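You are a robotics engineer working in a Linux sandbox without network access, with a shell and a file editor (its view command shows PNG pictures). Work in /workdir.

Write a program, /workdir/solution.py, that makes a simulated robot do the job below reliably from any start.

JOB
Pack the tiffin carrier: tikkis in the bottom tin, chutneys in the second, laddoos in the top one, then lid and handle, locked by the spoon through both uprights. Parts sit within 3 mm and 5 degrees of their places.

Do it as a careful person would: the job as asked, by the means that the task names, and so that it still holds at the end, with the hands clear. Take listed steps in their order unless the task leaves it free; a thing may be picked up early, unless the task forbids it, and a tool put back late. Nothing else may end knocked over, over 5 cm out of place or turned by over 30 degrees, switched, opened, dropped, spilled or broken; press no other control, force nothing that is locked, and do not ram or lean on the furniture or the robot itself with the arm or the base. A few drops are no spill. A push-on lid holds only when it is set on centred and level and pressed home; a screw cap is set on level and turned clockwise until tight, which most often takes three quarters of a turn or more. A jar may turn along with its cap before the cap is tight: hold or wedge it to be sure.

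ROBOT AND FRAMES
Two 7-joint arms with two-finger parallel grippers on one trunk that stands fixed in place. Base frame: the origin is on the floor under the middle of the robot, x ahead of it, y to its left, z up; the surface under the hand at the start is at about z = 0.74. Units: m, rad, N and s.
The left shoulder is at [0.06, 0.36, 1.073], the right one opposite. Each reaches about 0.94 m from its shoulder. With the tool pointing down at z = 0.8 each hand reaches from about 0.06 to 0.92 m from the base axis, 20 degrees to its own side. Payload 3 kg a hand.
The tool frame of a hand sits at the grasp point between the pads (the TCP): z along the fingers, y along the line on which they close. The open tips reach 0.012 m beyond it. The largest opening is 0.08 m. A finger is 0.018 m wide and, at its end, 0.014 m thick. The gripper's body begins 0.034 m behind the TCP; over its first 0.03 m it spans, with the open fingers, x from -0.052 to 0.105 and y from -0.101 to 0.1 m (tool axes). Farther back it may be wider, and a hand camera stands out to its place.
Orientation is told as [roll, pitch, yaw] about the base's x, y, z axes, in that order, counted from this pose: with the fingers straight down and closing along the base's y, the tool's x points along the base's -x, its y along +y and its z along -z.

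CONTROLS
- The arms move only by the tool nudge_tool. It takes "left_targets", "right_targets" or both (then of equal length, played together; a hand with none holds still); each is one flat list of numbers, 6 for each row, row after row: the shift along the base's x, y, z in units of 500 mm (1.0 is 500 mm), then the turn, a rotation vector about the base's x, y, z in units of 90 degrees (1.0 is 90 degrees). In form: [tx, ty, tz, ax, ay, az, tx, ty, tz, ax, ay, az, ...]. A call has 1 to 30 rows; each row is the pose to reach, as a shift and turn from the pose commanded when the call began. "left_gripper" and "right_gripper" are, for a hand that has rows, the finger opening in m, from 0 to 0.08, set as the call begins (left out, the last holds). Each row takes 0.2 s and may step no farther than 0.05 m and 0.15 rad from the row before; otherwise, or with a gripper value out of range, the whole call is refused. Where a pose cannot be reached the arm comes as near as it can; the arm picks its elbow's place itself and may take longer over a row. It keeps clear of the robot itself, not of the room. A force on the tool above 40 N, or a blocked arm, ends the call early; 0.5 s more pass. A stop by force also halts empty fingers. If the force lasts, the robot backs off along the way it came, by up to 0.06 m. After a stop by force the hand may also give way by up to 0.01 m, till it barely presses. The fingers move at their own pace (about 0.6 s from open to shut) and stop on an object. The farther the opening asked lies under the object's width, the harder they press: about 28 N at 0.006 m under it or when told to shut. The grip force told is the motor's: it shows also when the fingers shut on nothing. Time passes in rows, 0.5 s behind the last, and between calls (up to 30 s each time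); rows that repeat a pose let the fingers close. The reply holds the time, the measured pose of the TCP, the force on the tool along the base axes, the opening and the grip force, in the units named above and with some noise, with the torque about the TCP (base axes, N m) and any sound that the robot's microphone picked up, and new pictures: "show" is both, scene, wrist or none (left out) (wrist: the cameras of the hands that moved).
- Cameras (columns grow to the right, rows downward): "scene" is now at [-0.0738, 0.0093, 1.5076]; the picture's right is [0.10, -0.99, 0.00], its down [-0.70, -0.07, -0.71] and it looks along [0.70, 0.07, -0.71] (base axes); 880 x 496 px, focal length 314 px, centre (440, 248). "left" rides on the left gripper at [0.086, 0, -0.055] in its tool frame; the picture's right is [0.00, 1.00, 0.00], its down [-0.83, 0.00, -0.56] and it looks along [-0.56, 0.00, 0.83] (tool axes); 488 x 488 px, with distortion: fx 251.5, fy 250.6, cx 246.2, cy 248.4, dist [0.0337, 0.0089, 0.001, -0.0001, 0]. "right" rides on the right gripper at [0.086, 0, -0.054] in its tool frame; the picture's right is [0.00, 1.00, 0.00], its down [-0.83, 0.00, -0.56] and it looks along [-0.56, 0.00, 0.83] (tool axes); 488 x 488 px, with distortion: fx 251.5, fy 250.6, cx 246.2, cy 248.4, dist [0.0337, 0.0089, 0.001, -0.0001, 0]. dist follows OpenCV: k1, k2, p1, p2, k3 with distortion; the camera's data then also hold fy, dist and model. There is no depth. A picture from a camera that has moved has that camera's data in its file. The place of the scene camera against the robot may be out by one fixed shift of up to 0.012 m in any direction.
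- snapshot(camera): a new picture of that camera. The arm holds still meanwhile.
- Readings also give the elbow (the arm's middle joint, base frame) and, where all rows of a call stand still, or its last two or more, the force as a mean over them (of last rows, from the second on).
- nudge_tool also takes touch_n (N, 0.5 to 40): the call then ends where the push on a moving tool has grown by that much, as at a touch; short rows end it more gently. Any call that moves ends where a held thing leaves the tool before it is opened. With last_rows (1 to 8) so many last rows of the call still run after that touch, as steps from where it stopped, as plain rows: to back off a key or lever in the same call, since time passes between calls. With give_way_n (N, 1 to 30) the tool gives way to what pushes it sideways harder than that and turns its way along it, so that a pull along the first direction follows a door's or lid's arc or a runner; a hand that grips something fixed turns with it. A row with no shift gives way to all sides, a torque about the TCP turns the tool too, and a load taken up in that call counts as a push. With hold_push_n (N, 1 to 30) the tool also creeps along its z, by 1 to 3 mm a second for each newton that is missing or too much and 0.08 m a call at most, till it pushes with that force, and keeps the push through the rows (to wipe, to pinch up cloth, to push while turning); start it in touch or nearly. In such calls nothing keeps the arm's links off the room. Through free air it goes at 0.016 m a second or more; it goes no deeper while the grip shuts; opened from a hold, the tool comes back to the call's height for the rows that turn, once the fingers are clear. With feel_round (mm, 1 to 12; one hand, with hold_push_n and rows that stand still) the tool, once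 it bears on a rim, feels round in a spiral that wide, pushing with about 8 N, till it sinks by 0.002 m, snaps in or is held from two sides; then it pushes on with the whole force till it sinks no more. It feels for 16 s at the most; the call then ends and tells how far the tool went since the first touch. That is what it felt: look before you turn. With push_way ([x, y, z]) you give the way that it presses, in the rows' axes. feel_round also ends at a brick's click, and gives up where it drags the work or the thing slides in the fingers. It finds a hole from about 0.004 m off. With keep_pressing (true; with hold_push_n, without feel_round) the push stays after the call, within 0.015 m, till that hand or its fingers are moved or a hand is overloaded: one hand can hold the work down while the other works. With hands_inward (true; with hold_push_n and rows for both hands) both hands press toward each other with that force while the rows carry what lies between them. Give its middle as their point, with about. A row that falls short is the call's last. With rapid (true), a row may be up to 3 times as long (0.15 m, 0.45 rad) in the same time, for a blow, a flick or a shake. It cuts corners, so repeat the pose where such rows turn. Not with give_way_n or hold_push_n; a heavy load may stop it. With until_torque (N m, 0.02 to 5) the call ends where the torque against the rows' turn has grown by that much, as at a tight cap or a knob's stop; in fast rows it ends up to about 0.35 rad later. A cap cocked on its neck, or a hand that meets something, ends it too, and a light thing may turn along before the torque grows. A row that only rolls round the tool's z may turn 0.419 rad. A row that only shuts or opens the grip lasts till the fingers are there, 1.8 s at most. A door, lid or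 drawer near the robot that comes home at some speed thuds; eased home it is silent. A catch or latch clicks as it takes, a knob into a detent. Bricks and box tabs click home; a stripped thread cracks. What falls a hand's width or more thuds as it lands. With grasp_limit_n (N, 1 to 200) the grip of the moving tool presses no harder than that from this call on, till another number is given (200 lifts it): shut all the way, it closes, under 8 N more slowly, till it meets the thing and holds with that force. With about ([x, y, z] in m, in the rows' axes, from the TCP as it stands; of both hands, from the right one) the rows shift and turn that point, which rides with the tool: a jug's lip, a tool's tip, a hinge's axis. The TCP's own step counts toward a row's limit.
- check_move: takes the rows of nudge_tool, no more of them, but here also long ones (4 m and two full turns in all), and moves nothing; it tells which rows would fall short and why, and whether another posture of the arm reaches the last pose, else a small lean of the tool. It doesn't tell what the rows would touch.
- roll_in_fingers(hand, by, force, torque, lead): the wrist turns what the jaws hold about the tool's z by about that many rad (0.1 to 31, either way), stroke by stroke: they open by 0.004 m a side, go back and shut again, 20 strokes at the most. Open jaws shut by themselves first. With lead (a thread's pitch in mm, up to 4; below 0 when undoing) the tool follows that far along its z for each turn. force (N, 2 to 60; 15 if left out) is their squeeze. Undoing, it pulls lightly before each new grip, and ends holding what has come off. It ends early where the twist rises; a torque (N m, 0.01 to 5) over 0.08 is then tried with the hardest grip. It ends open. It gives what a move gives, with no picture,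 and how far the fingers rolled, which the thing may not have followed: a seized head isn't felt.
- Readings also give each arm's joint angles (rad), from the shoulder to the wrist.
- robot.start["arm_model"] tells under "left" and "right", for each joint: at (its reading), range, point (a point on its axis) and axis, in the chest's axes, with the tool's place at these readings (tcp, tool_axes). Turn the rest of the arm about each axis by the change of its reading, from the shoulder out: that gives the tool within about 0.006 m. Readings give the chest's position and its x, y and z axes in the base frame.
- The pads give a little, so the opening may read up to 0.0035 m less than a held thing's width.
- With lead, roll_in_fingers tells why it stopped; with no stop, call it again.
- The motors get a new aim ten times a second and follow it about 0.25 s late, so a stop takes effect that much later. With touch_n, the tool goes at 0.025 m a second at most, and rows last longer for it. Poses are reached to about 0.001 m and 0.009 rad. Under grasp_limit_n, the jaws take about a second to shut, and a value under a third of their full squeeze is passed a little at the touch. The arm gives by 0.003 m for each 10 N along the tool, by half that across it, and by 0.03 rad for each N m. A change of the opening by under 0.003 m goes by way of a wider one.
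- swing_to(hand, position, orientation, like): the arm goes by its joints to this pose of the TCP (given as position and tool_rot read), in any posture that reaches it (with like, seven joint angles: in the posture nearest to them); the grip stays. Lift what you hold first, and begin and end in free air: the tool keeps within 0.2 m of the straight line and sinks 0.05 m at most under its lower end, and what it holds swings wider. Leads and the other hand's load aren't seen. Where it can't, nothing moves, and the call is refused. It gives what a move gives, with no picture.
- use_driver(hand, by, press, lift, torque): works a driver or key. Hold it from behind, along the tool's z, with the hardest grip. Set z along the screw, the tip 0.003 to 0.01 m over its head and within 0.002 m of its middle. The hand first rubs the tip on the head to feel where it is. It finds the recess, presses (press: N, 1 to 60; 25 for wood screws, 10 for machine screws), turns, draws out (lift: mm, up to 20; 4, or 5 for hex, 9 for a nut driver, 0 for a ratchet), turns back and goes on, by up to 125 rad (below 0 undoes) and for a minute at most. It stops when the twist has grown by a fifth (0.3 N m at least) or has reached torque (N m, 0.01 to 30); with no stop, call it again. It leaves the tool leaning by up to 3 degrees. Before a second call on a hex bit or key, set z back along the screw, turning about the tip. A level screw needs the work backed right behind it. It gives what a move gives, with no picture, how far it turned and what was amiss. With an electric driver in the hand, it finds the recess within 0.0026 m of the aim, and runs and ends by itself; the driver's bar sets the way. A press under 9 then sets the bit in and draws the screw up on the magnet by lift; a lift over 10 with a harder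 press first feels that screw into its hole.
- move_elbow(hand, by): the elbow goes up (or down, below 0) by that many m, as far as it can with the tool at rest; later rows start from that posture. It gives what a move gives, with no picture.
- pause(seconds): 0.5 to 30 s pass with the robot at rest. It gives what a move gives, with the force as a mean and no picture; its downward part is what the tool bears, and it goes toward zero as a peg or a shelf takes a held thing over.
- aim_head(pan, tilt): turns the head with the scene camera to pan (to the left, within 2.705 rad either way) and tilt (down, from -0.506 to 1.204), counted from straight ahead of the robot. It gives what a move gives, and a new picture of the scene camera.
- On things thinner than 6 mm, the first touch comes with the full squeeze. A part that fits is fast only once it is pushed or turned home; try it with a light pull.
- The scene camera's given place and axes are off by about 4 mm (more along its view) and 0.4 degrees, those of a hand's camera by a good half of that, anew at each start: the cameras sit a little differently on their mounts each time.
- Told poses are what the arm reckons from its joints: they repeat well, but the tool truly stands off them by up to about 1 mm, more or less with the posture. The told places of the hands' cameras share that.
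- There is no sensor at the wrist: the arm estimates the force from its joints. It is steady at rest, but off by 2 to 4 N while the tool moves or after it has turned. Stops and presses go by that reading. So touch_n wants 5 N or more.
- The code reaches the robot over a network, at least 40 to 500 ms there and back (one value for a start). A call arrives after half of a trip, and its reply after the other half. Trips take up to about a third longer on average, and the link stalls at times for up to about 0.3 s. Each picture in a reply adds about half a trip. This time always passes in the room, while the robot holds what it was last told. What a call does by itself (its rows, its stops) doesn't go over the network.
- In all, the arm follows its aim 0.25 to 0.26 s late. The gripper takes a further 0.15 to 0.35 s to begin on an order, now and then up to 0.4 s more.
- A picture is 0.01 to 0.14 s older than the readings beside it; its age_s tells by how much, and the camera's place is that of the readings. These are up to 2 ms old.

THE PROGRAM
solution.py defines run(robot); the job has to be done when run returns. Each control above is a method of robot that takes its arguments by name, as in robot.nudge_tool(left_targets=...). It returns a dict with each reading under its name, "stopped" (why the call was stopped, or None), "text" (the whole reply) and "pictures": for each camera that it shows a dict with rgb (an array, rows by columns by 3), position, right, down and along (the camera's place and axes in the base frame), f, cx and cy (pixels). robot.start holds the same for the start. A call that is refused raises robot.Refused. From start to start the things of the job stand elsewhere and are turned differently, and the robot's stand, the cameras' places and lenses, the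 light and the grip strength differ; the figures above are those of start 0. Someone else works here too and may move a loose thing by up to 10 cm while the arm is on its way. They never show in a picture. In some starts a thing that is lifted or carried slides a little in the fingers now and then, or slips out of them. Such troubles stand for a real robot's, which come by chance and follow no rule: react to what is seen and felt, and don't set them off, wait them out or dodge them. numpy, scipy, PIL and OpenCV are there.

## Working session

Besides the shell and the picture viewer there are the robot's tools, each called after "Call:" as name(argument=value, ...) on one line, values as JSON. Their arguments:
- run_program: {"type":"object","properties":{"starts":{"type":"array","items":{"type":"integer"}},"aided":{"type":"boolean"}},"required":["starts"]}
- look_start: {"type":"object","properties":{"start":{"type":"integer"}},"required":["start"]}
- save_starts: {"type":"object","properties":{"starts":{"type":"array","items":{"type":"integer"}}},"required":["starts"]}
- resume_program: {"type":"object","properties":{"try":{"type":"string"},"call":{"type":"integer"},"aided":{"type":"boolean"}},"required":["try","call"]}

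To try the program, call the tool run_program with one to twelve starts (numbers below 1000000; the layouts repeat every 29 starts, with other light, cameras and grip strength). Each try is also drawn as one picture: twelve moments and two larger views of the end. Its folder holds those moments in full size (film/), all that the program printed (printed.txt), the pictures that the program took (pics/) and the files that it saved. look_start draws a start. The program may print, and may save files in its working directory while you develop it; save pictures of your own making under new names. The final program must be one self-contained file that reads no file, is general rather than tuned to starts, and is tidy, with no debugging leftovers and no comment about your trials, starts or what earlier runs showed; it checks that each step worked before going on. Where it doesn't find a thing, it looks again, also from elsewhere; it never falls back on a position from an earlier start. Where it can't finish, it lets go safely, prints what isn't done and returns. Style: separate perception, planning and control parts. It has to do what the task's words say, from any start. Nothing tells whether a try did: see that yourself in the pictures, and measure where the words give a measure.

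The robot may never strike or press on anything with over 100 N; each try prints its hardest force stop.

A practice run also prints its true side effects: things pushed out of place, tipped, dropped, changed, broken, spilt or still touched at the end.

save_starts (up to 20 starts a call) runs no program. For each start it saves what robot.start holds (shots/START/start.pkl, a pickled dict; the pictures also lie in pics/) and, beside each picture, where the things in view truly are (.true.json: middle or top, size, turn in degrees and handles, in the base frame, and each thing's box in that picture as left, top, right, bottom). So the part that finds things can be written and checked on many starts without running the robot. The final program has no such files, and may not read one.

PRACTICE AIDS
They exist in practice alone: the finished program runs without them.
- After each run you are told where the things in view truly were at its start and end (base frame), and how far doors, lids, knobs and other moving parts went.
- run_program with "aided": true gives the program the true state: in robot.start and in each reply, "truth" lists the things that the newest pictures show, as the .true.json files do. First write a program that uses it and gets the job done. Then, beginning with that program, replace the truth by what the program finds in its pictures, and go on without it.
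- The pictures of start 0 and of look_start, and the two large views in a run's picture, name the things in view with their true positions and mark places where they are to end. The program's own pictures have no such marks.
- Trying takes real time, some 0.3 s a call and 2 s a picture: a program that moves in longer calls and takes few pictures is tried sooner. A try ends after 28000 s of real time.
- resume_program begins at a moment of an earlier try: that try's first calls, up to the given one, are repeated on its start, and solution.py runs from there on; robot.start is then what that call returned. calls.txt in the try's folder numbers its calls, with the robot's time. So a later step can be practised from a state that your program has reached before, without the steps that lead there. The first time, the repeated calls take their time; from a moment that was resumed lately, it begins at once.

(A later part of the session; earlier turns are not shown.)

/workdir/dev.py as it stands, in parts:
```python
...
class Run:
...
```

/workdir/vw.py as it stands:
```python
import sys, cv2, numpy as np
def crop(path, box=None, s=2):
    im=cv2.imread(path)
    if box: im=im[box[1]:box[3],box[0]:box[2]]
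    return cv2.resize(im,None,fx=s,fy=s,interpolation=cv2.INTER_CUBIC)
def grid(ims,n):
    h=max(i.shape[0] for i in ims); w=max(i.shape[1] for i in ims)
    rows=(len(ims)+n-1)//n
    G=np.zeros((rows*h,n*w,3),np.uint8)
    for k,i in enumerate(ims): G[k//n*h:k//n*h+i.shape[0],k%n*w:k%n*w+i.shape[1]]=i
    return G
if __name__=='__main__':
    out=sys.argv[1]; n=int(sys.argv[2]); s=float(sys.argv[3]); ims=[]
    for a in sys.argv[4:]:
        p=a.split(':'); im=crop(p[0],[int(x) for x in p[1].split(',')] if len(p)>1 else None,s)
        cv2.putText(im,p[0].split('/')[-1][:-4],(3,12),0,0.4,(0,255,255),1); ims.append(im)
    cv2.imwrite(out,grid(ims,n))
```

```bash
cd /workdir && cut -c1-220 runs/007_start5/printed.txt; cat > sh.py <<'EOF'
from dev import *
import sys
R=Run(sys.argv[1]); n=int(sys.argv[2]); sc=float(sys.argv[3]); ims=[]
ks=[]
for a in sys.argv[4:]:
    if '-' in a: lo,hi=map(int,a.split('-')); ks+=[(k,None) for k in R.shots if lo<=k[0]<=hi]
    else: p=a.split(':'); ks+=[(k,p[1] if len(p)>1 else None) for k in R.shots if k[0]==int(p[0])]
for k,b in ks:
    im=cv2.imread(R.shots[k][0])
    if b: b=list(map(int,b.split(','))); im=im[b[1]:b[3],b[0]:b[2]]
    im=cv2.resize(im,None,fx=sc,fy=sc,interpolation=cv2.INTER_CUBIC if sc>1 else cv2.INTER_AREA); cv2.putText(im,f'{k[0]} {k[1][0]}',(3,14),0,.5,(0,255,255),1); ims.append(im)
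cv2.imwrite('v/a.png',grid(ims,n))
EOF
python3 sh.py 7 4 0.6 16-100; ls runs/007_start5/film
```

```text
[15] scene [('frame', [0.792, 0.051, 0.74], 0), ('tin', [0.64, 0.479, 0.752], 0), ('tin', [0.638, 0.247, 0.752], 0), ('tin', [0.803, 0.259, 0.752], 0), ('lid', [0.824, 0.43, 0.752], 0), ('laddoo', [0.656, -0.331, 0.768],
[16] take frame right cost 0.9 lean 15 raised 0.0 drop 0.0
[18] follow frame [ 0.1 -0.3  1.1 -5.1  5.1  2.4] 0.79 410
[22] width 0.003 36.4 [ 0.2 -0.5 -3.1]
[23] in hand frame [-0.5 -0.1  0.1  8.6  3.9  1.6] 0.69 350
[24] width 0.003 36.9 [ 0.3  1.5 -2.9]
[25] in hand frame [ 0.7  0.  -0.2  0.5 -5.   0.6] 0.74 351
[30] follow frame [-0.2  0.2  0.4 -0.  -0.  -6.8] 0.77 411
[31] take tin left cost 0.0 lean 0 raised 0.0 drop 0.0
[33] follow tin [0.3 0.1 0.1 2.1 5.8 0.1] 0.69 270
[39] width 0.0021 37.1 [ 0.   1.3 -1.5]
[40] in hand tin [ 0.9 -0.  -1.7 16.9  9.6  0.1] 0.65 97
[41] Trouble: the left arm was stopped: stopped in row 14 (left hand): the held thing left the tool; the commanded pose is now the measured one
                                                                                                                                                                                                                            
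00_0s.png
01_5s.png
02_12s.png
03_50s.png
04_55s.png
05_60s.png
06_71s.png
07_79s.png
08_84s.png
09_90s.png
10_96s.png
11_96s.png
```

View /workdir/v/a.png

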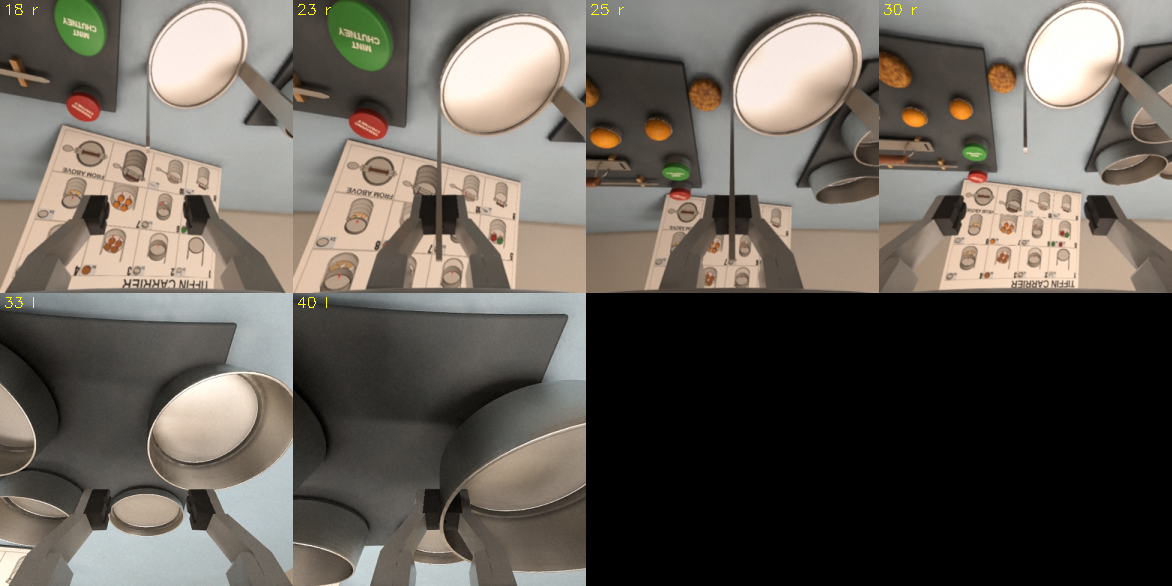

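View /workdir/runs/007_start5/film.png

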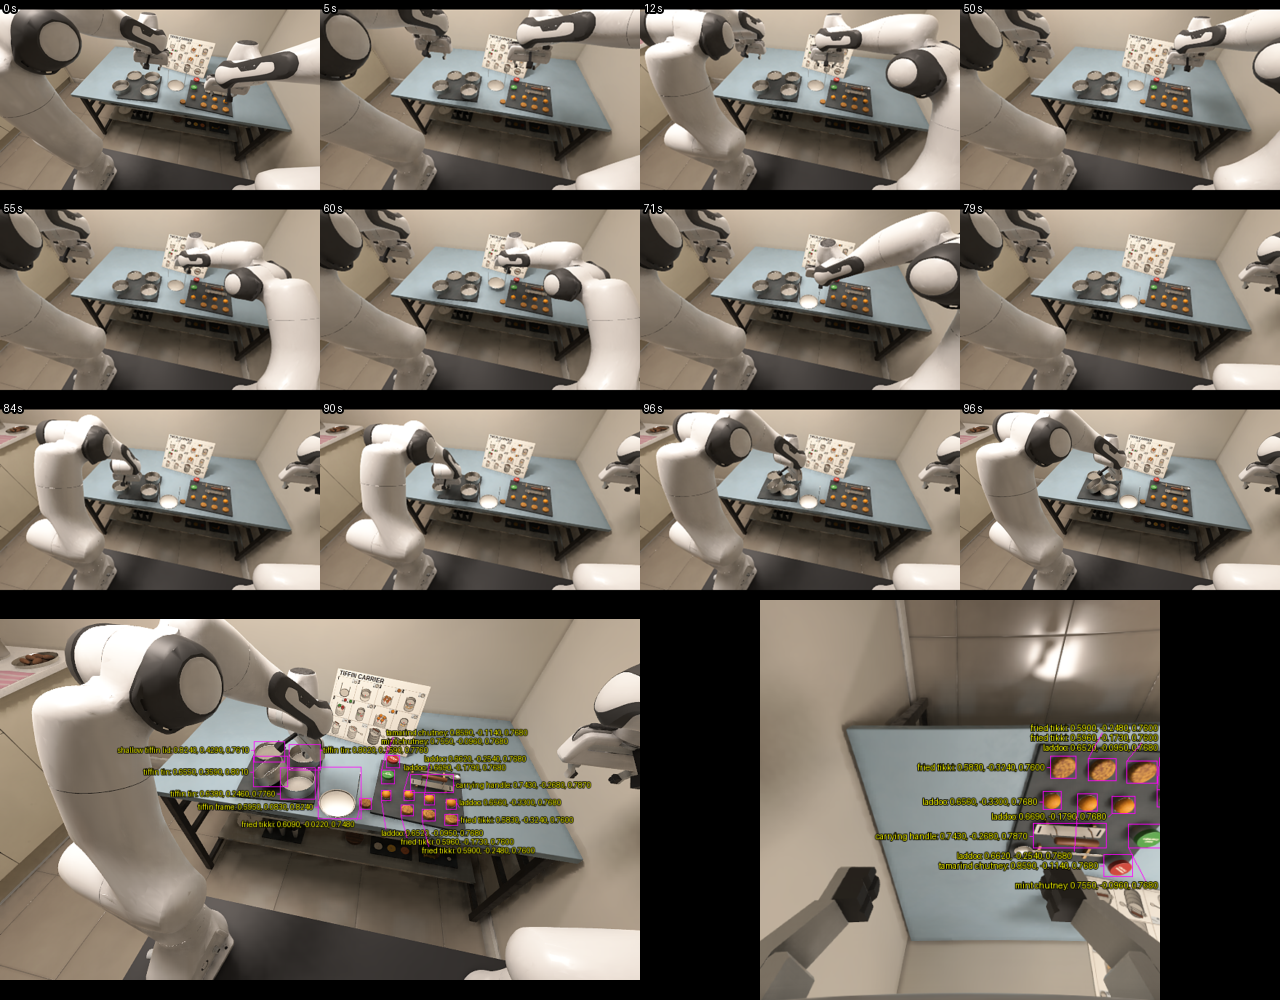

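```bash
cd /workdir && ls && wc -l src/*.py && cat src/00_head.py src/20_camera.py
```

```text
build.sh
cal.py
card1.pkl
delta1.pkl
dev.py
explib.py
fing.py
geo.py
lib.py
m2.py
m3.py
m4.py
o1.txt
o2.txt
pics
rec.py
runs
sh.py
shots
solution.py
src
start0
t1.py
t10.py
t11.py
t12.py
t2.py
t3.py
t4.py
t5.py
t6.py
t7.py
t8.py
t9.py
t_survey.py
tab.py
v
vw.py
  107 src/00_head.py
  400 src/20_camera.py
  250 src/30_shapes.py
  322 src/40_find.py
  265 src/50_plan.py
  151 src/60_control.py
  281 src/70_job.py
 1776 total
"""Packs a three-tin tiffin carrier with two arms.

The file has four parts: perception (pictures to poses), planning (poses to
reachable, collision-free hand poses), control (hand poses to robot calls) and
the job itself, which runs the steps in order and checks each of them.
Poses are 4x4 matrices in the base frame; units are m, rad and N.
"""
import itertools

import cv2
import numpy as np
from scipy import fft, ndimage
from scipy.optimize import least_squares
from scipy.spatial import cKDTree
from scipy.spatial.transform import Rotation

# ============================================================================
# Geometry
# ============================================================================

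X, Y, Z = np.eye(3)
DEG = np.pi / 180
TOOL_DOWN = np.diag([-1.0, 1.0, -1.0])


def norm(v):
    return np.sqrt(np.einsum("...i,...i", v, v))


def unit(v):
    v = np.asarray(v, float)
    return v / np.maximum(norm(v), 1e-12)[..., None]


def turn(vector):
    """Rotation matrix of a rotation vector."""
    return Rotation.from_rotvec(vector).as_matrix()


def turn_vector(matrix):
    return Rotation.from_matrix(matrix).as_rotvec()


def turn_onto(a, b):
    """The smallest rotation that takes direction a to direction b."""
    axis = np.cross(a, b)
    if norm(axis) < 1e-9:
        return np.eye(3) if a @ b > 0 else turn(np.pi * unit(np.cross(a, X + 0.1 * Y)))
    return turn(unit(axis) * np.arctan2(norm(axis), a @ b))


def heading(angle):
    return np.stack([np.cos(angle), np.sin(angle), np.zeros_like(angle)], -1)


def bearing(v):
    return np.arctan2(v[..., 1], v[..., 0])


def wrap(angle, period=2 * np.pi):
    return (angle + period / 2) % period - period / 2


def make_pose(position=(0, 0, 0), rotation=None):
    pose = np.eye(4)
    pose[:3, 3] = position
    if rotation is not None:
        pose[:3, :3] = rotation
    return pose


def level_pose(position, yaw=0.0):
    return make_pose(position, turn(yaw * Z))


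def inverse(pose):
    return make_pose(-pose[:3, :3].T @ pose[:3, 3], pose[:3, :3].T)


def apply(pose, points):
    return np.asarray(points, float) @ pose[:3, :3].T + pose[:3, 3]


def shifted(pose, shift):
    return make_pose(pose[:3, 3] + shift, pose[:3, :3])


def stepped(pose, step):
    """The pose shifted by step[:3] and turned about its own origin by step[3:]."""
    return make_pose(pose[:3, 3] + step[:3], turn(step[3:]) @ pose[:3, :3])


def step_between(a, b):
    return np.r_[b[:3, 3] - a[:3, 3], turn_vector(b[:3, :3] @ a[:3, :3].T)]


def blend(a, b, share):
    return stepped(a, share * step_between(a, b))


def tilt_of(pose):
    return np.arccos(np.clip(pose[2, 2], -1, 1))


def flat_distance(a, b):
    return norm(a[:2, 3] - b[:2, 3])


# ============================================================================
# Perception: cameras
# ============================================================================

HAND_SILHOUETTE = [  # boxes in the tool frame: x, y beyond the finger's face, z
    ((-0.010, 0.010), (-0.001, 0.016), (-0.007, 0.013)),
    ((-0.011, 0.011), (0.006, 0.023), (-0.020, -0.005)),
    ((-0.012, 0.012), (0.004, 0.028), (-0.036, -0.018)),
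]


def colour_mask(rgb, tint):
    """1 where a picture has a food's colour, 0 elsewhere, and a half on the outline between."""
    red, green, blue = np.moveaxis(cv2.GaussianBlur(rgb.astype(np.float32), (0, 0), 0.6), 2, 0)
    if tint == "green":
        excess, core = green - (red + blue) / 2, 0.8 * green > np.maximum(red, blue) + 2
    elif tint == "red":
        excess, core = red - green, (0.6 * red > green + 3) & (green < 0.25 * red + 0.75 * blue)
    else:
        excess, core = red - blue, (0.56 * red > blue + 3) & (green > 0.33 * red + 0.67 * blue)
    disc = cv2.getStructuringElement(cv2.MORPH_ELLIPSE, (7, 7))
    high = cv2.blur(cv2.dilate(excess * core, disc), (3, 3)) + 4
    low = cv2.blur(np.minimum(cv2.erode(excess, disc), 0.25 * high), (3, 3))
    mask = np.clip(((excess - low) / np.maximum(high - low, 4) - 0.2) / 0.55, 0, 1)
    core = core.astype(np.uint8)
    return np.maximum(mask * cv2.dilate(core, np.ones((5, 5))), cv2.erode(core, disc))


def camera_pose(picture):
    axes = np.array([picture["right"], picture["down"], picture["along"]], float).T
    return make_pose(picture["position"], Rotation.from_matrix(axes).as_matrix())


class View:
    """One picture with its camera, and the edge maps made from it."""

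    def __init__(self, picture, tool=None, opening=0.08):
        self.rgb = np.ascontiguousarray(picture["rgb"], dtype=np.uint8)
        self.size = np.array(self.rgb.shape[1::-1])
        self.told = camera_pose(picture)
        self.focal = np.array([picture["f"], picture.get("fy", picture["f"])], float)
        self.centre = np.array([picture["cx"], picture["cy"]], float)
        self.dist = np.array(picture.get("dist", np.zeros(5)), float)
        self.picture, self.tool, self.opening = picture, tool, opening
        self.blockers = []
        red, green, blue = np.moveaxis(self.rgb.astype(np.float32), 2, 0)
        opponent = np.dstack([(red + green + blue) / 3, 0.6 * (red - blue),
                              0.7 * (green - (red + blue) / 2)])
        smooth = cv2.GaussianBlur(opponent, (0, 0), 0.6)
        self.gx = cv2.Scharr(smooth, cv2.CV_32F, 1, 0) / 32
        self.gy = cv2.Scharr(smooth, cv2.CV_32F, 0, 1) / 32
        self.noise = max(0.5, float(np.percentile(norm(self.gx), 40)))
        self.correct(np.zeros(6))

    def correct(self, mount_error):
        """Sets the camera's true place from the told one and its mount's error."""
        self.pose = self.told @ stepped(np.eye(4), mount_error)
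        self.eye = self.pose[:3, 3]
        self.mount_error, self._free, self._made = mount_error, None, {}

    def tinted(self, tint):
        """The same view, bright where the picture has a food's colour and black elsewhere."""
        if tint is None:
            return self
        if tint not in self._made:
            mask = np.dstack([255 * colour_mask(self.rgb, tint)] * 3)
            view = View({**self.picture, "rgb": mask}, self.tool, self.opening)
            view.correct(self.mount_error)
            view.blockers = self.blockers
            self._made[tint] = view
        return self._made[tint]

    def project(self, points):
        """Pixels of base-frame points; those behind the camera fall outside the picture."""
        local = (points - self.eye) @ self.pose[:3, :3]
        depth = np.maximum(local[..., 2], 1e-4)
        x, y = np.clip(local[..., 0] / depth, -4, 4), np.clip(local[..., 1] / depth, -4, 4)
        k1, k2, p1, p2, k3 = self.dist
        r2 = x * x + y * y
        gain = 1 + r2 * (k1 + r2 * (k2 + r2 * k3))
        bent = np.stack([x * gain + 2 * p1 * x * y + p2 * (r2 + 2 * x * x),
                         y * gain + p1 * (r2 + 2 * y * y) + 2 * p2 * x * y], -1)
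        return bent * self.focal + self.centre

    def camera_rays(self, pixels):
        bent = (np.asarray(pixels, float).reshape(-1, 1, 2) - self.centre) / self.focal
        flat = cv2.undistortPoints(bent, np.eye(3), self.dist).reshape(-1, 2)
        return unit(np.c_[flat, np.ones(len(flat))])

    def rays(self, pixels):
        return self.camera_rays(pixels) @ self.pose[:3, :3].T

    def on_level(self, pixels, z):
        """Where the pixels' rays meet the level plane at height z."""
        rays = self.rays(pixels)
        return self.eye + rays * ((z - self.eye[2]) / np.minimum(rays[:, 2], -1e-3))[:, None]

    def sample(self, image, pixels):
        pixels = np.asarray(pixels, np.float32)
        flat = pixels.reshape(-1, 2)
        rows = np.zeros((len(flat) // 512 + 1, 512, 2), np.float32)
        rows.reshape(-1, 2)[:len(flat)] = flat
        values = cv2.remap(image, rows, None, cv2.INTER_LINEAR)
        values = values.reshape((-1,) + image.shape[2:])[:len(flat)]
        return values.reshape(pixels.shape[:-1] + image.shape[2:])

    @property
    def free(self):
        """Mask of the pixels that the camera's own hand does not cover."""
        if self._free is None:
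            self._free = np.zeros(self.rgb.shape[:2], np.uint8)
            self._free[3:-3, 3:-3] = 255
            if self.tool is not None:
                boxes = [(xs, side * (np.array(ys) + self.opening / 2), zs)
                         for xs, ys, zs in HAND_SILHOUETTE for side in (-1, 1)]
                boxes.append(((-0.02, 0.023), (-0.06, 0.06), (-0.05, -0.0325)))
                for box in boxes:
                    corners = self.project(apply(self.tool, list(itertools.product(*box))))
                    cv2.fillConvexPoly(self._free, cv2.convexHull(corners.astype(np.int32)), 0)
        return self._free

    def shows(self, points, blockers=()):
        """Which points lie in the picture, hidden by neither a hand nor a blocker."""
        seen = self.sample(self.free, self.project(points)) > 250
        for blocker in [*self.blockers, *blockers]:
            seen &= ~blocker.hides(self.eye, points)
        return seen

    def thin_edges(self):
        """Per pixel: the strength (0 to 1) of an edge through it, and its normal's angle."""
        if "thin" not in self._made:
            xx, yy, xy = (cv2.GaussianBlur((a * b).sum(2), (0, 0), 0.5) for a, b in
                          ((self.gx, self.gx), (self.gy, self.gy), (self.gx, self.gy)))
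            angle = 0.5 * np.arctan2(2 * xy, xx - yy)
            size = np.sqrt((self.gx ** 2 + self.gy ** 2).sum(2))
            pixels = np.dstack(np.meshgrid(*map(np.arange, self.size)))
            across = np.dstack([np.cos(angle), np.sin(angle)])
            crest = ((size >= self.sample(size, pixels + across))
                     & (size >= self.sample(size, pixels - across)) & (self.free > 0))
            strength = np.clip((size - 2.5 * self.noise) / 5.0, 0, 1) * crest
            self._made["thin"] = strength.astype(np.float32), angle
        return self._made["thin"]

    def edge_rays(self):
        """The strength of each edge pixel below the horizon, and the rays of its two ends."""
        if "rays" not in self._made:
            strength, angle = self.thin_edges()
            marked = strength > 0
            pixels = np.argwhere(marked)[:, ::-1]
            along = 0.5 * heading(angle[marked] + np.pi / 2)[:, :2]
            rays = np.array([self.rays(pixels - along), self.rays(pixels + along)])
            below = rays[0, :, 2] < -0.2
            self._made["rays"] = strength[marked][below], rays[:, below]
        return self._made["rays"]

    def edge_field(self, blur):
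        """Edge directions as doubled-angle vectors, spread by blur pixels."""
        if blur not in self._made:
            strength, angle = self.thin_edges()
            field = np.dstack([strength * np.cos(2 * angle), strength * np.sin(2 * angle)])
            field = cv2.GaussianBlur(field, (0, 0), blur) * (2.5 * blur)
            self._made[blur] = field / np.maximum(1, norm(field) ** 0.5)[..., None]
        return self._made[blur]

    def normals(self, points, tangents):
        """Pixels of edge points, and the edge's normals in the picture."""
        pixels = self.project(points)
        along = unit(self.project(points + 1e-4 * tangents) - pixels)
        return pixels, np.stack([along[..., 1], -along[..., 0]], -1)

    def find_edges(self, pixels, normals, signs, reach):
        """Searches along the normals. Gives each edge's offset and a weight, 0 if none."""
        offsets = np.arange(-reach - 0.5, reach + 0.51, 0.5)
        spots = pixels[:, None] + offsets[:, None] * normals[:, None]
        along = np.stack([-normals[:, 1], normals[:, 0]], -1)[:, None]
        gx, gy = ((self.sample(g, spots + along) + self.sample(g, spots - along)) / 2
                  for g in (self.gx, self.gy))
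        nx, ny = normals.T[:, :, None, None]
        across = gx * nx + gy * ny
        size = norm(across)
        before, here, after = size[:, :-2], size[:, 1:-1], size[:, 2:]
        fits = (size > 1.8 * norm(gy * nx - gx * ny)) & (across[..., 0] * signs[:, None] >= 0)
        crest = (here >= before) & (here > after) & fits[:, 1:-1]
        merit = np.sqrt(np.clip(here - 2 * self.noise, 0, 25)) * crest
        best = np.argmax(merit * np.exp(-0.7 * (offsets[1:-1] / reach) ** 2), 1)
        before, here, after, crest = (a[np.arange(len(best)), best]
                                      for a in (before, here, after, crest))
        fine = 0.25 * (before - after) / np.minimum(before - 2 * here + after, -1e-6)
        weight = np.clip((here - 2 * self.noise) / 3.0, 0, 1) * crest
        return offsets[1:-1][best] + np.clip(fine, -0.5, 0.5), weight


# ============================================================================
# Perception: fitting edge models
# ============================================================================
# A set of edges is an array with a row per point: position, tangent and sign.
# With sign 1 the picture is brighter to the left of the tangent, with -1 to
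# its right; 0 leaves it open.

def line_edges(a, b, spacing=0.002, sign=0):
    a, b = np.array(a, float), np.array(b, float)
    count = max(1, round(norm(b - a) / spacing))
    points = a + np.outer((np.arange(count) + 0.5) / count, b - a)
    return np.c_[points, np.tile(unit(b - a), (count, 1)), np.full(count, sign)]


def chain_edges(corners, spacing=0.002, sign=0):
    return np.vstack([line_edges(a, b, spacing, sign) for a, b in zip(corners, corners[1:])])


def ring_edges(radius, z, count=120, sign=0):
    angles = np.arange(count) * 2 * np.pi / count
    return np.c_[radius * heading(angles) + z * Z, heading(angles + np.pi / 2),
                 np.full(count, sign)]


def moved_edges(pose, edges):
    return np.c_[apply(pose, edges[:, :3]), edges[:, 3:6] @ pose[:3, :3].T, edges[:, 6]]


def visible_edges(model, pose, view, blockers=()):
    """The model's edges that the view can show, in the base frame."""
    edges = moved_edges(pose, model(apply(inverse(pose), view.eye)))
    return edges[view.shows(edges[:, :3], blockers)]


def match_edges(view, edges, origin, reach):
    """Each edge point's offset in pixels, its weight, and its change per step of pose."""
    points = edges[:, :3]
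    pixels, normals = view.normals(points, edges[:, 3:6])
    offsets, weights = view.find_edges(pixels, normals, edges[:, 6], reach)
    moved = view.project(points + 1e-5 * np.eye(3)[:, None]) - pixels
    slopes = (moved * normals).sum(-1).T / 1e-5
    return offsets, weights, np.c_[slopes, np.cross(points - origin, slopes)]


def robust_step(offsets, weights, slopes, scale, away, stiffness):
    """The step that best explains the offsets, held back by a prior; also its information."""
    step = np.zeros(slopes.shape[1])
    for _ in range(6):
        trust = weights / (1 + ((offsets - slopes @ step) / scale) ** 2) ** 2
        information = slopes.T @ (slopes * trust[:, None]) + stiffness
        step = np.linalg.solve(information, slopes.T @ (trust * offsets) - stiffness @ away)
    return step, information


class Fit:
    """A fitted pose, the share of its visible edges that were found, and how many there were."""

    def __init__(self, pose, support=0.0, count=0, spread=np.ones(6)):
        self.pose, self.support, self.count, self.spread = pose, support, count, spread


def fit_edges(model, pose, views, spread, reaches=(5, 3, 2, 1.5), blockers=()):
    """Refines a pose. The spread is how far it may shift along, and turn about, its own axes."""
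    prior, axes = pose, np.kron(np.eye(2), pose[:3, :3])
    stiffness = axes / np.square(spread) @ axes.T
    for reach in reaches:
        shown = [(view, visible_edges(model, pose, view, blockers)) for view in views]
        found = [match_edges(view, edges, pose[:3, 3], reach)
                 for view, edges in shown if len(edges)]
        if not found:
            return Fit(pose)
        offsets, weights, slopes = (np.concatenate(part) for part in zip(*found))
        step, information = robust_step(offsets, weights, slopes, 0.6 * reach,
                                        step_between(prior, pose), stiffness)
        pose = stepped(pose, step)
    support = np.mean(weights * np.exp(-0.5 * ((offsets - slopes @ step) / 0.8) ** 2))
    return Fit(pose, support, len(offsets), np.sqrt(np.diag(np.linalg.inv(information))))


def rank_poses(model, poses, views, blur=1.5, blockers=(), most=120):
    """Sorts poses, all near the first, by how well the model's edges lie on the pictures'."""
    poses = np.asarray(poses)
    scores = np.zeros(len(poses))
    for view in views:
        edges = model(apply(inverse(poses[0]), view.eye))
        for blocker in blockers:
            edges = edges[~blocker.hides(view.eye, apply(poses[0], edges[:, :3]))]
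        edges = edges[::max(1, len(edges) // most)]
        rotations = poses[:, :3, :3].transpose(0, 2, 1)
        pixels, normals = view.normals(edges[:, :3] @ rotations + poses[:, None, :3, 3],
                                       edges[:, 3:6] @ rotations)
        field = view.sample(view.edge_field(blur), pixels)
        nx, ny = normals[..., 0], normals[..., 1]
        scores += (field[..., 0] * (nx * nx - ny * ny) + field[..., 1] * 2 * nx * ny).sum(1)
    return poses[np.argsort(-scores)]


def pose_grid(pose, **spans):
    """The pose and a grid round it; spans are (half width, step) for x, y, z, rx, ry, rz."""
    ticks = []
    for name in ("x", "y", "z", "rx", "ry", "rz"):
        half, step = spans.get(name, (0, 1))
        ticks.append(np.arange(-round(half / step), round(half / step) + 1) * step)
    steps = np.vstack([np.zeros(6), list(itertools.product(*ticks))])
    moves = np.tile(np.eye(4), (len(steps), 1, 1))
    moves[:, :3, :3], moves[:, :3, 3] = turn(steps[:, 3:]), steps[:, :3]
    return pose @ moves


def distinct(poses, count, apart, lever=0.07):
    """The first few poses that differ from one another."""
    kept = []
    for pose in poses[:400]:
        if all(norm(pose[:3, 3] - k[:3, 3]) + lever * np.abs(pose[:3, :3] - k[:3, :3]).max()
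               > apart for k in kept):
            kept.append(pose)
        if len(kept) == count:
            break
    return kept


# ============================================================================
# Perception: calibrating a hand camera's mount
# ============================================================================

MOUNT_SPREAD = np.array([0.003, 0.003, 0.004, 0.004, 0.004, 0.004])


def pad_edges(opening):
    """Outline of the two black finger pads as the hand's camera sees it, in the tool frame."""
    edges = []
    for side in (-1, 1):
        for a, b in [((0.00875, 0.001, 0.0102), (0.00875, 0.008, 0.0102)),
                     ((0.00875, 0.0093, 0.009), (0.00875, 0.0093, -0.004)),
                     ((0.007, 0.00815, -0.005), (-0.004, 0.00815, -0.005)),
                     ((-0.00875, 0.007, -0.00495), (-0.00875, 0.001, -0.0047))]:
            ends = [(x, side * (y + opening / 2), z) for x, y, z in (a, b)]
            edges.append(line_edges(*ends, spacing=0.0007, sign=side))
    return np.vstack(edges)


def find_pads(view):
    """The pads' outline in a picture: its points, and the pixels and normals they appear at."""
    edges = moved_edges(view.tool, pad_edges(view.opening))
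    points, signs = edges[:, :3], edges[:, 6]
    shifts = pose_grid(view.pose, x=(0.009, 0.0007), y=(0.009, 0.0007),
                       z=(0.013, 0.0015))[:, :3, 3] - view.eye
    normals = view.normals(points, edges[:, 3:6])[1]
    grey = cv2.GaussianBlur(view.rgb.mean(2, dtype=np.float32), (0, 0), 1.0)
    pixels = view.project(points + shifts[:, None])
    light, dark = (view.sample(grey, pixels + k * signs[:, None] * normals) for k in (2, -2))
    shift = shifts[np.minimum(np.log((light + 10) / (dark + 10)), 0.6).sum(1).argmax()]
    for reach in (4, 2, 1.5):
        offsets, weights, slopes = match_edges(view, moved_edges(make_pose(shift), edges),
                                               view.eye, reach)
        pixels = view.project(points + shift) + offsets[:, None] * normals
        shift = shift + robust_step(offsets, weights, slopes[:, :3], reach,
                                    np.zeros(3), np.eye(3))[0]
    return points[weights > 0.5], pixels[weights > 0.5], normals[weights > 0.5]


def epipolar_errors(a, b, rays_a, rays_b):
    """How far, in pixels, matched rays of two views are from meeting."""
    rays_a, rays_b = rays_a @ a.pose[:3, :3].T, rays_b @ b.pose[:3, :3].T
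    plane_a, plane_b = np.cross(rays_a, b.eye - a.eye), np.cross(rays_b, b.eye - a.eye)
    return a.focal[0] * (plane_a * rays_b).sum(1) / np.hypot(norm(plane_a), norm(plane_b))


def match_features(views):
    """Pairs of views with the camera rays of the spots that both show."""
    sift = cv2.SIFT_create(nfeatures=900, contrastThreshold=0.015)
    described = []
    for view in views:
        spots, codes = sift.detectAndCompute(cv2.cvtColor(view.rgb, cv2.COLOR_RGB2GRAY),
                                             cv2.erode(view.free, np.ones((13, 13))))
        if len(spots) > 10:
            described.append((view, view.camera_rays([s.pt for s in spots] - np.array(0.25)), codes))
    pairs = []
    for (a, rays_a, codes_a), (b, rays_b, codes_b) in itertools.combinations(described, 2):
        matches = [(m.queryIdx, m.trainIdx) for m, n in
                   cv2.BFMatcher().knnMatch(codes_a, codes_b, k=2) if m.distance < 0.75 * n.distance]
        if len(matches) >= 8 and norm(a.eye - b.eye) > 0.03:
            first, second = np.array(matches).T
            good = np.abs(epipolar_errors(a, b, rays_a[first], rays_b[second])) < 3
            pairs.append((a, b, rays_a[first[good]], rays_b[second[good]]))
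    return pairs


def calibrate_mount(views):
    """The error of one hand camera's mount, from its own finger pads and the room's features."""
    pads = [(view, *find_pads(view)) for view in views[:4]]
    pairs = match_features(views)

    def errors(mount_error):
        for view in views:
            view.correct(mount_error)
        return np.concatenate(
            [((view.project(points) - pixels) * normals).sum(1) * 0.5
             for view, points, pixels, normals in pads]
            + [epipolar_errors(*pair) for pair in pairs]
            + [np.repeat(mount_error / MOUNT_SPREAD, 25) * 0.1])

    mount_error = least_squares(errors, np.zeros(6), loss="soft_l1", x_scale=1e-3).x
    mount_error = least_squares(errors, mount_error, loss="cauchy", f_scale=0.35, x_scale=1e-3).x
    errors(mount_error)
    return mount_error
```

```bash
cd /workdir && cat src/30_shapes.py
```

```text
# ============================================================================
# Perception: the shapes of the things
# ============================================================================
# Food has its origin in its middle, everything else in the middle of its
# underside. The uprights, the handle and the spoon lie along their x.

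TABLE_Z, MAT_Z, REST_Z = 0.740, 0.752, 0.764
TIN_RADIUS, TIN_WALL, TIN_HEIGHT, LID_HEIGHT = 0.066, 0.0025, 0.048, 0.018
TIN_FLOOR, TIN_PITCH, FRAME_FLOOR = 0.003, 0.042, 0.003
UPRIGHT_X, UPRIGHT_TOP, HOLE_Z = 0.070, 0.168, 0.153
GRIP_Z, GRIP_RADIUS = 0.0385, 0.008
STEM_HALF, STEM_WIDTH, STEM_HEIGHT = 0.0905, 0.008, 0.003
CARD_SLOPE = np.array([np.sin(30 * DEG), 0, np.cos(30 * DEG)])
CLOCKWISE = np.array([(1, 1), (1, -1), (-1, -1), (-1, 1), (1, 1)])


def ticks(low, high, spacing):
    return np.linspace(low, high, int(np.ceil((high - low) / spacing)) + 1)


class Box:
    """A solid block between two corners."""

    def __init__(self, a, b):
        self.low, self.high = np.minimum(a, b), np.maximum(a, b)

    def hides(self, eye, points):
        sight = eye - points + 1e-12
        a, b = (self.low + 2e-4 - points) / sight, (self.high - 2e-4 - points) / sight
        return np.minimum(a, b).max(-1).clip(0) < np.maximum(a, b).min(-1).clip(None, 1)

    def skin(self, spacing=0.0015):
        axes = [ticks(low, high, spacing) for low, high in zip(self.low, self.high)]
        faces = [np.meshgrid(*[a[[0, -1]] if k == flat else a for k, a in enumerate(axes)])
                 for flat in range(3)]
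        return np.vstack([np.reshape(face, (3, -1)).T for face in faces])


class Cup:
    """An upright round wall, closed by a floor at some height."""

    def __init__(self, radius, low, high, floor, wall=0.0):
        self.radius, self.low, self.high, self.floor, self.wall = radius, low, high, floor, wall

    def hides(self, eye, points):
        sight = eye - points + 1e-12
        start, way = points[..., :2], sight[..., :2]
        a, b = (way ** 2).sum(-1), (start * way).sum(-1)
        square = b * b - a * ((start ** 2).sum(-1) - self.radius ** 2)
        share = (self.floor - points[..., 2]) / sight[..., 2]
        hidden = (share > 0) & (share < 1) & (norm(start + share[..., None] * way) < self.radius)
        for side in (-1, 1):
            share = (-b + side * np.sqrt(square.clip(0))) / a
            z = points[..., 2] + share * sight[..., 2]
            hidden |= (square > 0) & (share > 0) & (share < 1) & (z > self.low) & (z < self.high)
        return hidden

    def skin(self, spacing=0.0015):
        rings = [(r, self.floor) for r in ticks(0, self.radius, spacing)]
        rings += itertools.product({self.radius - self.wall / 2, self.radius + self.wall / 2},
                                   ticks(self.low, self.high, max(spacing, 0.005)))
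        return revolved(rings, spacing)


def revolved(rings, spacing=0.003):
    """Points on rings given as (radius, height)."""
    return np.vstack([ring_edges(r, z, int(2 * np.pi * r / spacing) + 1)[:, :3] for r, z in rings])


def outline_edges(points, eye, spacing=0.002, sign=0):
    """The outline of a convex body, given by points on it. Sign 1: it is the brighter side."""
    local = (points - eye) @ turn_onto(Z, unit(eye - points.mean(0)))
    flat = (local[:, :2] / -local[:, 2:]).astype(np.float32)
    hull = cv2.convexHull(1000 * flat, returnPoints=False).ravel()
    corners = points[np.r_[hull, hull[0]]]
    lengths = np.r_[0, np.cumsum(norm(np.diff(flat[np.r_[hull, hull[0]]], axis=0)))]
    marks = ticks(0, lengths[-1], spacing / -local[:, 2].mean())
    ends = np.stack([np.interp(marks, lengths, column) for column in corners.T], -1)
    return np.c_[(ends[1:] + ends[:-1]) / 2, unit(np.diff(ends, axis=0)),
                 np.full(len(ends) - 1, sign)]


def plate_model(chains, thickness, spacing=0.002, sign=0):
    """A plate's silhouette as a function of the eye; the plate lies to the chains' left."""
    middle = np.vstack([chain_edges(np.array(chain, float), spacing, sign) for chain in chains])
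    outward = np.cross(middle[:, 3:6], thickness)

    def silhouette(eye):
        sight, edges = eye - middle[:, :3], middle.copy()
        facing = np.sign(sight @ thickness)
        edges[:, :3] -= np.outer(facing * np.sign((outward * sight).sum(1)), thickness / 2)
        edges[:, 6] *= facing
        return edges

    return silhouette


class Shape:
    """What a kind of thing looks like and the room that it takes."""

    def __init__(self, name, solids, all_edges, tint=None):
        self.name, self.solids, self.all_edges, self.tint = name, solids, all_edges, tint
        self.skin = np.vstack([solid.skin() for solid in solids]).astype(np.float32)

    def hides(self, eye, points):
        return np.any([solid.hides(eye, points) for solid in self.solids], 0)

    def edges(self, eye):
        edges = self.all_edges(eye)
        return edges[~self.hides(eye, edges[:, :3])]


def tin_shape(name, height):
    rim = height - 0.0008
    rings = np.vstack([ring_edges(0.0659, rim, sign=1), ring_edges(0.0637, rim, sign=-1),
                       ring_edges(TIN_RADIUS, 0.006, 60), ring_edges(0.0596, TIN_FLOOR, 60, sign=1)])

    def all_edges(eye):
        half = np.arccos(min(1, TIN_RADIUS / max(norm(eye[:2]), 1e-6)))
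        sides = TIN_RADIUS * heading(bearing(eye) + np.array([-half, half] if half > 0.4 else []))
        return np.vstack([rings, *(line_edges(side + 0.008 * Z, side + height * Z, 0.004)
                                   for side in sides)])

    return Shape(name, [Cup(TIN_RADIUS - TIN_WALL / 2, 0.0, rim - 2e-4, 0.002, TIN_WALL)], all_edges)


def uprights_model(low=0.012, spacing=0.004, sides=(-1, 1)):
    """The uprights from some height up, with their holes."""
    outline = [(0.00915, low), (0.00915, 0.161), (0.00375, UPRIGHT_TOP)]
    outline += [(-y, z) for y, z in outline[::-1]]
    hole = CLOCKWISE * (0.0056, 0.003) + (0, HOLE_Z)
    return plate_model([[(side * UPRIGHT_X, y, z) for y, z in chain]
                        for chain in (outline, hole) for side in sides], 0.0025 * X, spacing)


def frame_shape():
    rings = np.vstack([ring_edges(0.0693, 0.0055, 90), ring_edges(0.066, 0.0055, 90),
                       ring_edges(0.0633, FRAME_FLOOR, 90)])
    posts = [Box((side * 0.06875, -half, low), (side * 0.07125, half, high)) for side in (-1, 1)
             for half, low, high in [(0.009, 0, 0.150), (0.009, 0.156, 0.161),
                                     (0.0037, 0.160, UPRIGHT_TOP)]]
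    return Shape("frame", [Cup(0.068, 0, 0.005, 0.002), *posts],
                 lambda eye: np.vstack([rings, UPRIGHTS(eye)]))


def handle_shape():
    quarter = np.array([(0.080, 0.011), (0.0788, 0.0138), (0.076, 0.015)])
    outline = np.vstack([quarter, quarter[::-1] * (-1, 1), -quarter, quarter[::-1] * (1, -1),
                         quarter[:1]])
    slots = [CLOCKWISE * (0.0024, 0.0104) + (side * UPRIGHT_X, 0) for side in (-1, 1)]
    plate = plate_model([[(x, y, 0.00125) for x, y in chain] for chain in (outline, *slots)],
                        0.0025 * Z)
    grip = revolved([(GRIP_RADIUS, -0.045), (GRIP_RADIUS, 0.045)], 0.002)[:, ::-1] + GRIP_Z * Z
    solids = [Box((-0.067, -0.015, 0), (0.067, 0.015, 0.0025)),
              Box((-0.045, -0.0056, GRIP_Z - 0.0056), (0.045, 0.0056, GRIP_Z + 0.0056)),
              *(Box((side * 0.073, -0.012, 0), (side * 0.079, 0.012, 0.0025)) for side in (-1, 1))]
    return Shape("handle", solids, lambda eye: np.vstack([plate(eye), outline_edges(grip, eye)]))


def spoon_shape():
    """The spoon; its origin is under the middle of the stem, and x points to the tip."""
    side = np.array([(0.002 - STEM_HALF, -STEM_WIDTH / 2), (STEM_HALF - 0.008, -STEM_WIDTH / 2),
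                     (STEM_HALF, -0.0015)])
    stem = plate_model([[(x, y, STEM_HEIGHT / 2) for x, y in [*side, *side[::-1] * (1, -1)]]],
                       STEM_HEIGHT * Z)
    bowl = revolved([(0.023, STEM_HEIGHT), (0.0225, 0.001), (0.016, -0.0025), (0.003, -0.005)])
    bowl = bowl * (1, 0.71, 1) - (STEM_HALF + 0.023) * X

    def all_edges(eye):
        outline = outline_edges(bowl, eye)
        return np.vstack([stem(eye), outline[outline[:, 0] < -STEM_HALF - 0.002]])

    return Shape("spoon", [Box((-STEM_HALF, -0.004, 0), (STEM_HALF - 0.008, 0.004, STEM_HEIGHT)),
                           Box((-0.129, -0.011, 0.0005), (-0.098, 0.011, 0.0025))], all_edges)


def card_shape():
    """The standing instruction card; x points from the middle of its foot to its back."""
    rows = [line_edges(up * CARD_SLOPE - half * Y, up * CARD_SLOPE + half * Y, 0.008)
            for up, half in [(0.004, 0.21), (0.012, 0.2), (0.0995, 0.2), (0.187, 0.2)]]
    columns = [line_edges(y * Y + 0.012 * CARD_SLOPE, y * Y + 0.27 * CARD_SLOPE, 0.008)
               for y in (-0.21, -0.201, -0.1005, 0, 0.1005, 0.201, 0.21)]
    layers = [Box((z * np.tan(30 * DEG) + 0.002, -0.209, z - 0.02), (0.16, 0.209, z))
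              for z in ticks(0.02, 0.26, 0.02)]
    return Shape("card", layers, lambda eye: np.vstack(rows + columns))


def mat_shape(width, rests=()):
    """A mat, with the wooden rests that are fixed on it."""
    outline = [(0.155 * x, width / 2 * y, 0.006) for x, y in CLOCKWISE[::-1]]
    solids = [Box((x - 0.018, y - 0.004, 0), (x + 0.018, y + 0.004, REST_Z - TABLE_Z))
              for x, y in rests]
    solids.append(Box((-0.155, -width / 2, 0), (0.155, width / 2, MAT_Z - TABLE_Z)))
    return Shape("mat", solids, plate_model([outline], 0.012 * Z, 0.006, sign=-1))


class FoodShape(Shape):
    """A round piece of food, known by the outline of its coloured part."""

    def __init__(self, name, tint, height, profile, coloured_from):
        """The profile lists (radius, height) from the foot to the top."""
        self.radius, self.height = max(r for r, _ in profile), height
        super().__init__(name, [Cup(self.radius, -height / 2, height / 2, height / 2)], None, tint)
        rings = chain_edges([(r, z, 0) for r, z in [*profile, (0, height / 2)]], 0.001)[:, :2]
        self.skin = revolved(rings, 0.0015)
        self.coloured = revolved([(r, z) for r, z in profile if z >= coloured_from])

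    def edges(self, eye):
        return outline_edges(self.coloured, eye, 0.003, sign=1)


TIN, LID = tin_shape("tin", TIN_HEIGHT), tin_shape("lid", LID_HEIGHT)
UPRIGHTS = uprights_model()
FRAME, HANDLE, SPOON = frame_shape(), handle_shape(), spoon_shape()
CARD = card_shape()
MATS = [mat_shape(0.33, [(0.113, 0.030), (0.113, -0.094), (0.038, 0.010), (0.038, -0.099)]),
        mat_shape(0.31)]
TIKKI = FoodShape("tikki", "orange", 0.017, [
    (0.0125, -0.0076), (0.018, -0.0057), (0.0215, -0.002), (0.0215, 0.002), (0.018, 0.0057),
    (0.0125, 0.0076)], -1)
LADDOO = FoodShape("laddoo", "orange", 0.033, [
    (0.013, -0.0163), (0.0178, -0.003), *(0.0167 * heading(np.arange(0, 90, 12) * DEG)[:, :2])], 0)
MINT, TAMARIND = (FoodShape(name, tint, 0.032, [(0.020, -0.016), (0.025, 0.008), (0.0243, 0.010),
                                                (0.0243, 0.016)], 0.009)
                  for name, tint in [("mint chutney", "green"), ("tamarind chutney", "red")])

SQUARE = CLOCKWISE[:4]
MENU = [{TIKKI: 0.024 * SQUARE},  # per tin: its food, and the food's places as the card shows them
        {MINT: [(0.029, 0.0)], TAMARIND: [(-0.029, 0.0)]},
        {LADDOO: 0.0235 * SQUARE}]


class Thing:
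    """A shape at a pose."""

    def __init__(self, shape, pose):
        self.shape, self.pose = shape, pose

    @property
    def position(self):
        return self.pose[:3, 3]

    def hides(self, eye, points):
        back = inverse(self.pose)
        return self.shape.hides(apply(back, eye), apply(back, points))

    def skin(self):
        return apply(self.pose, self.shape.skin)
```

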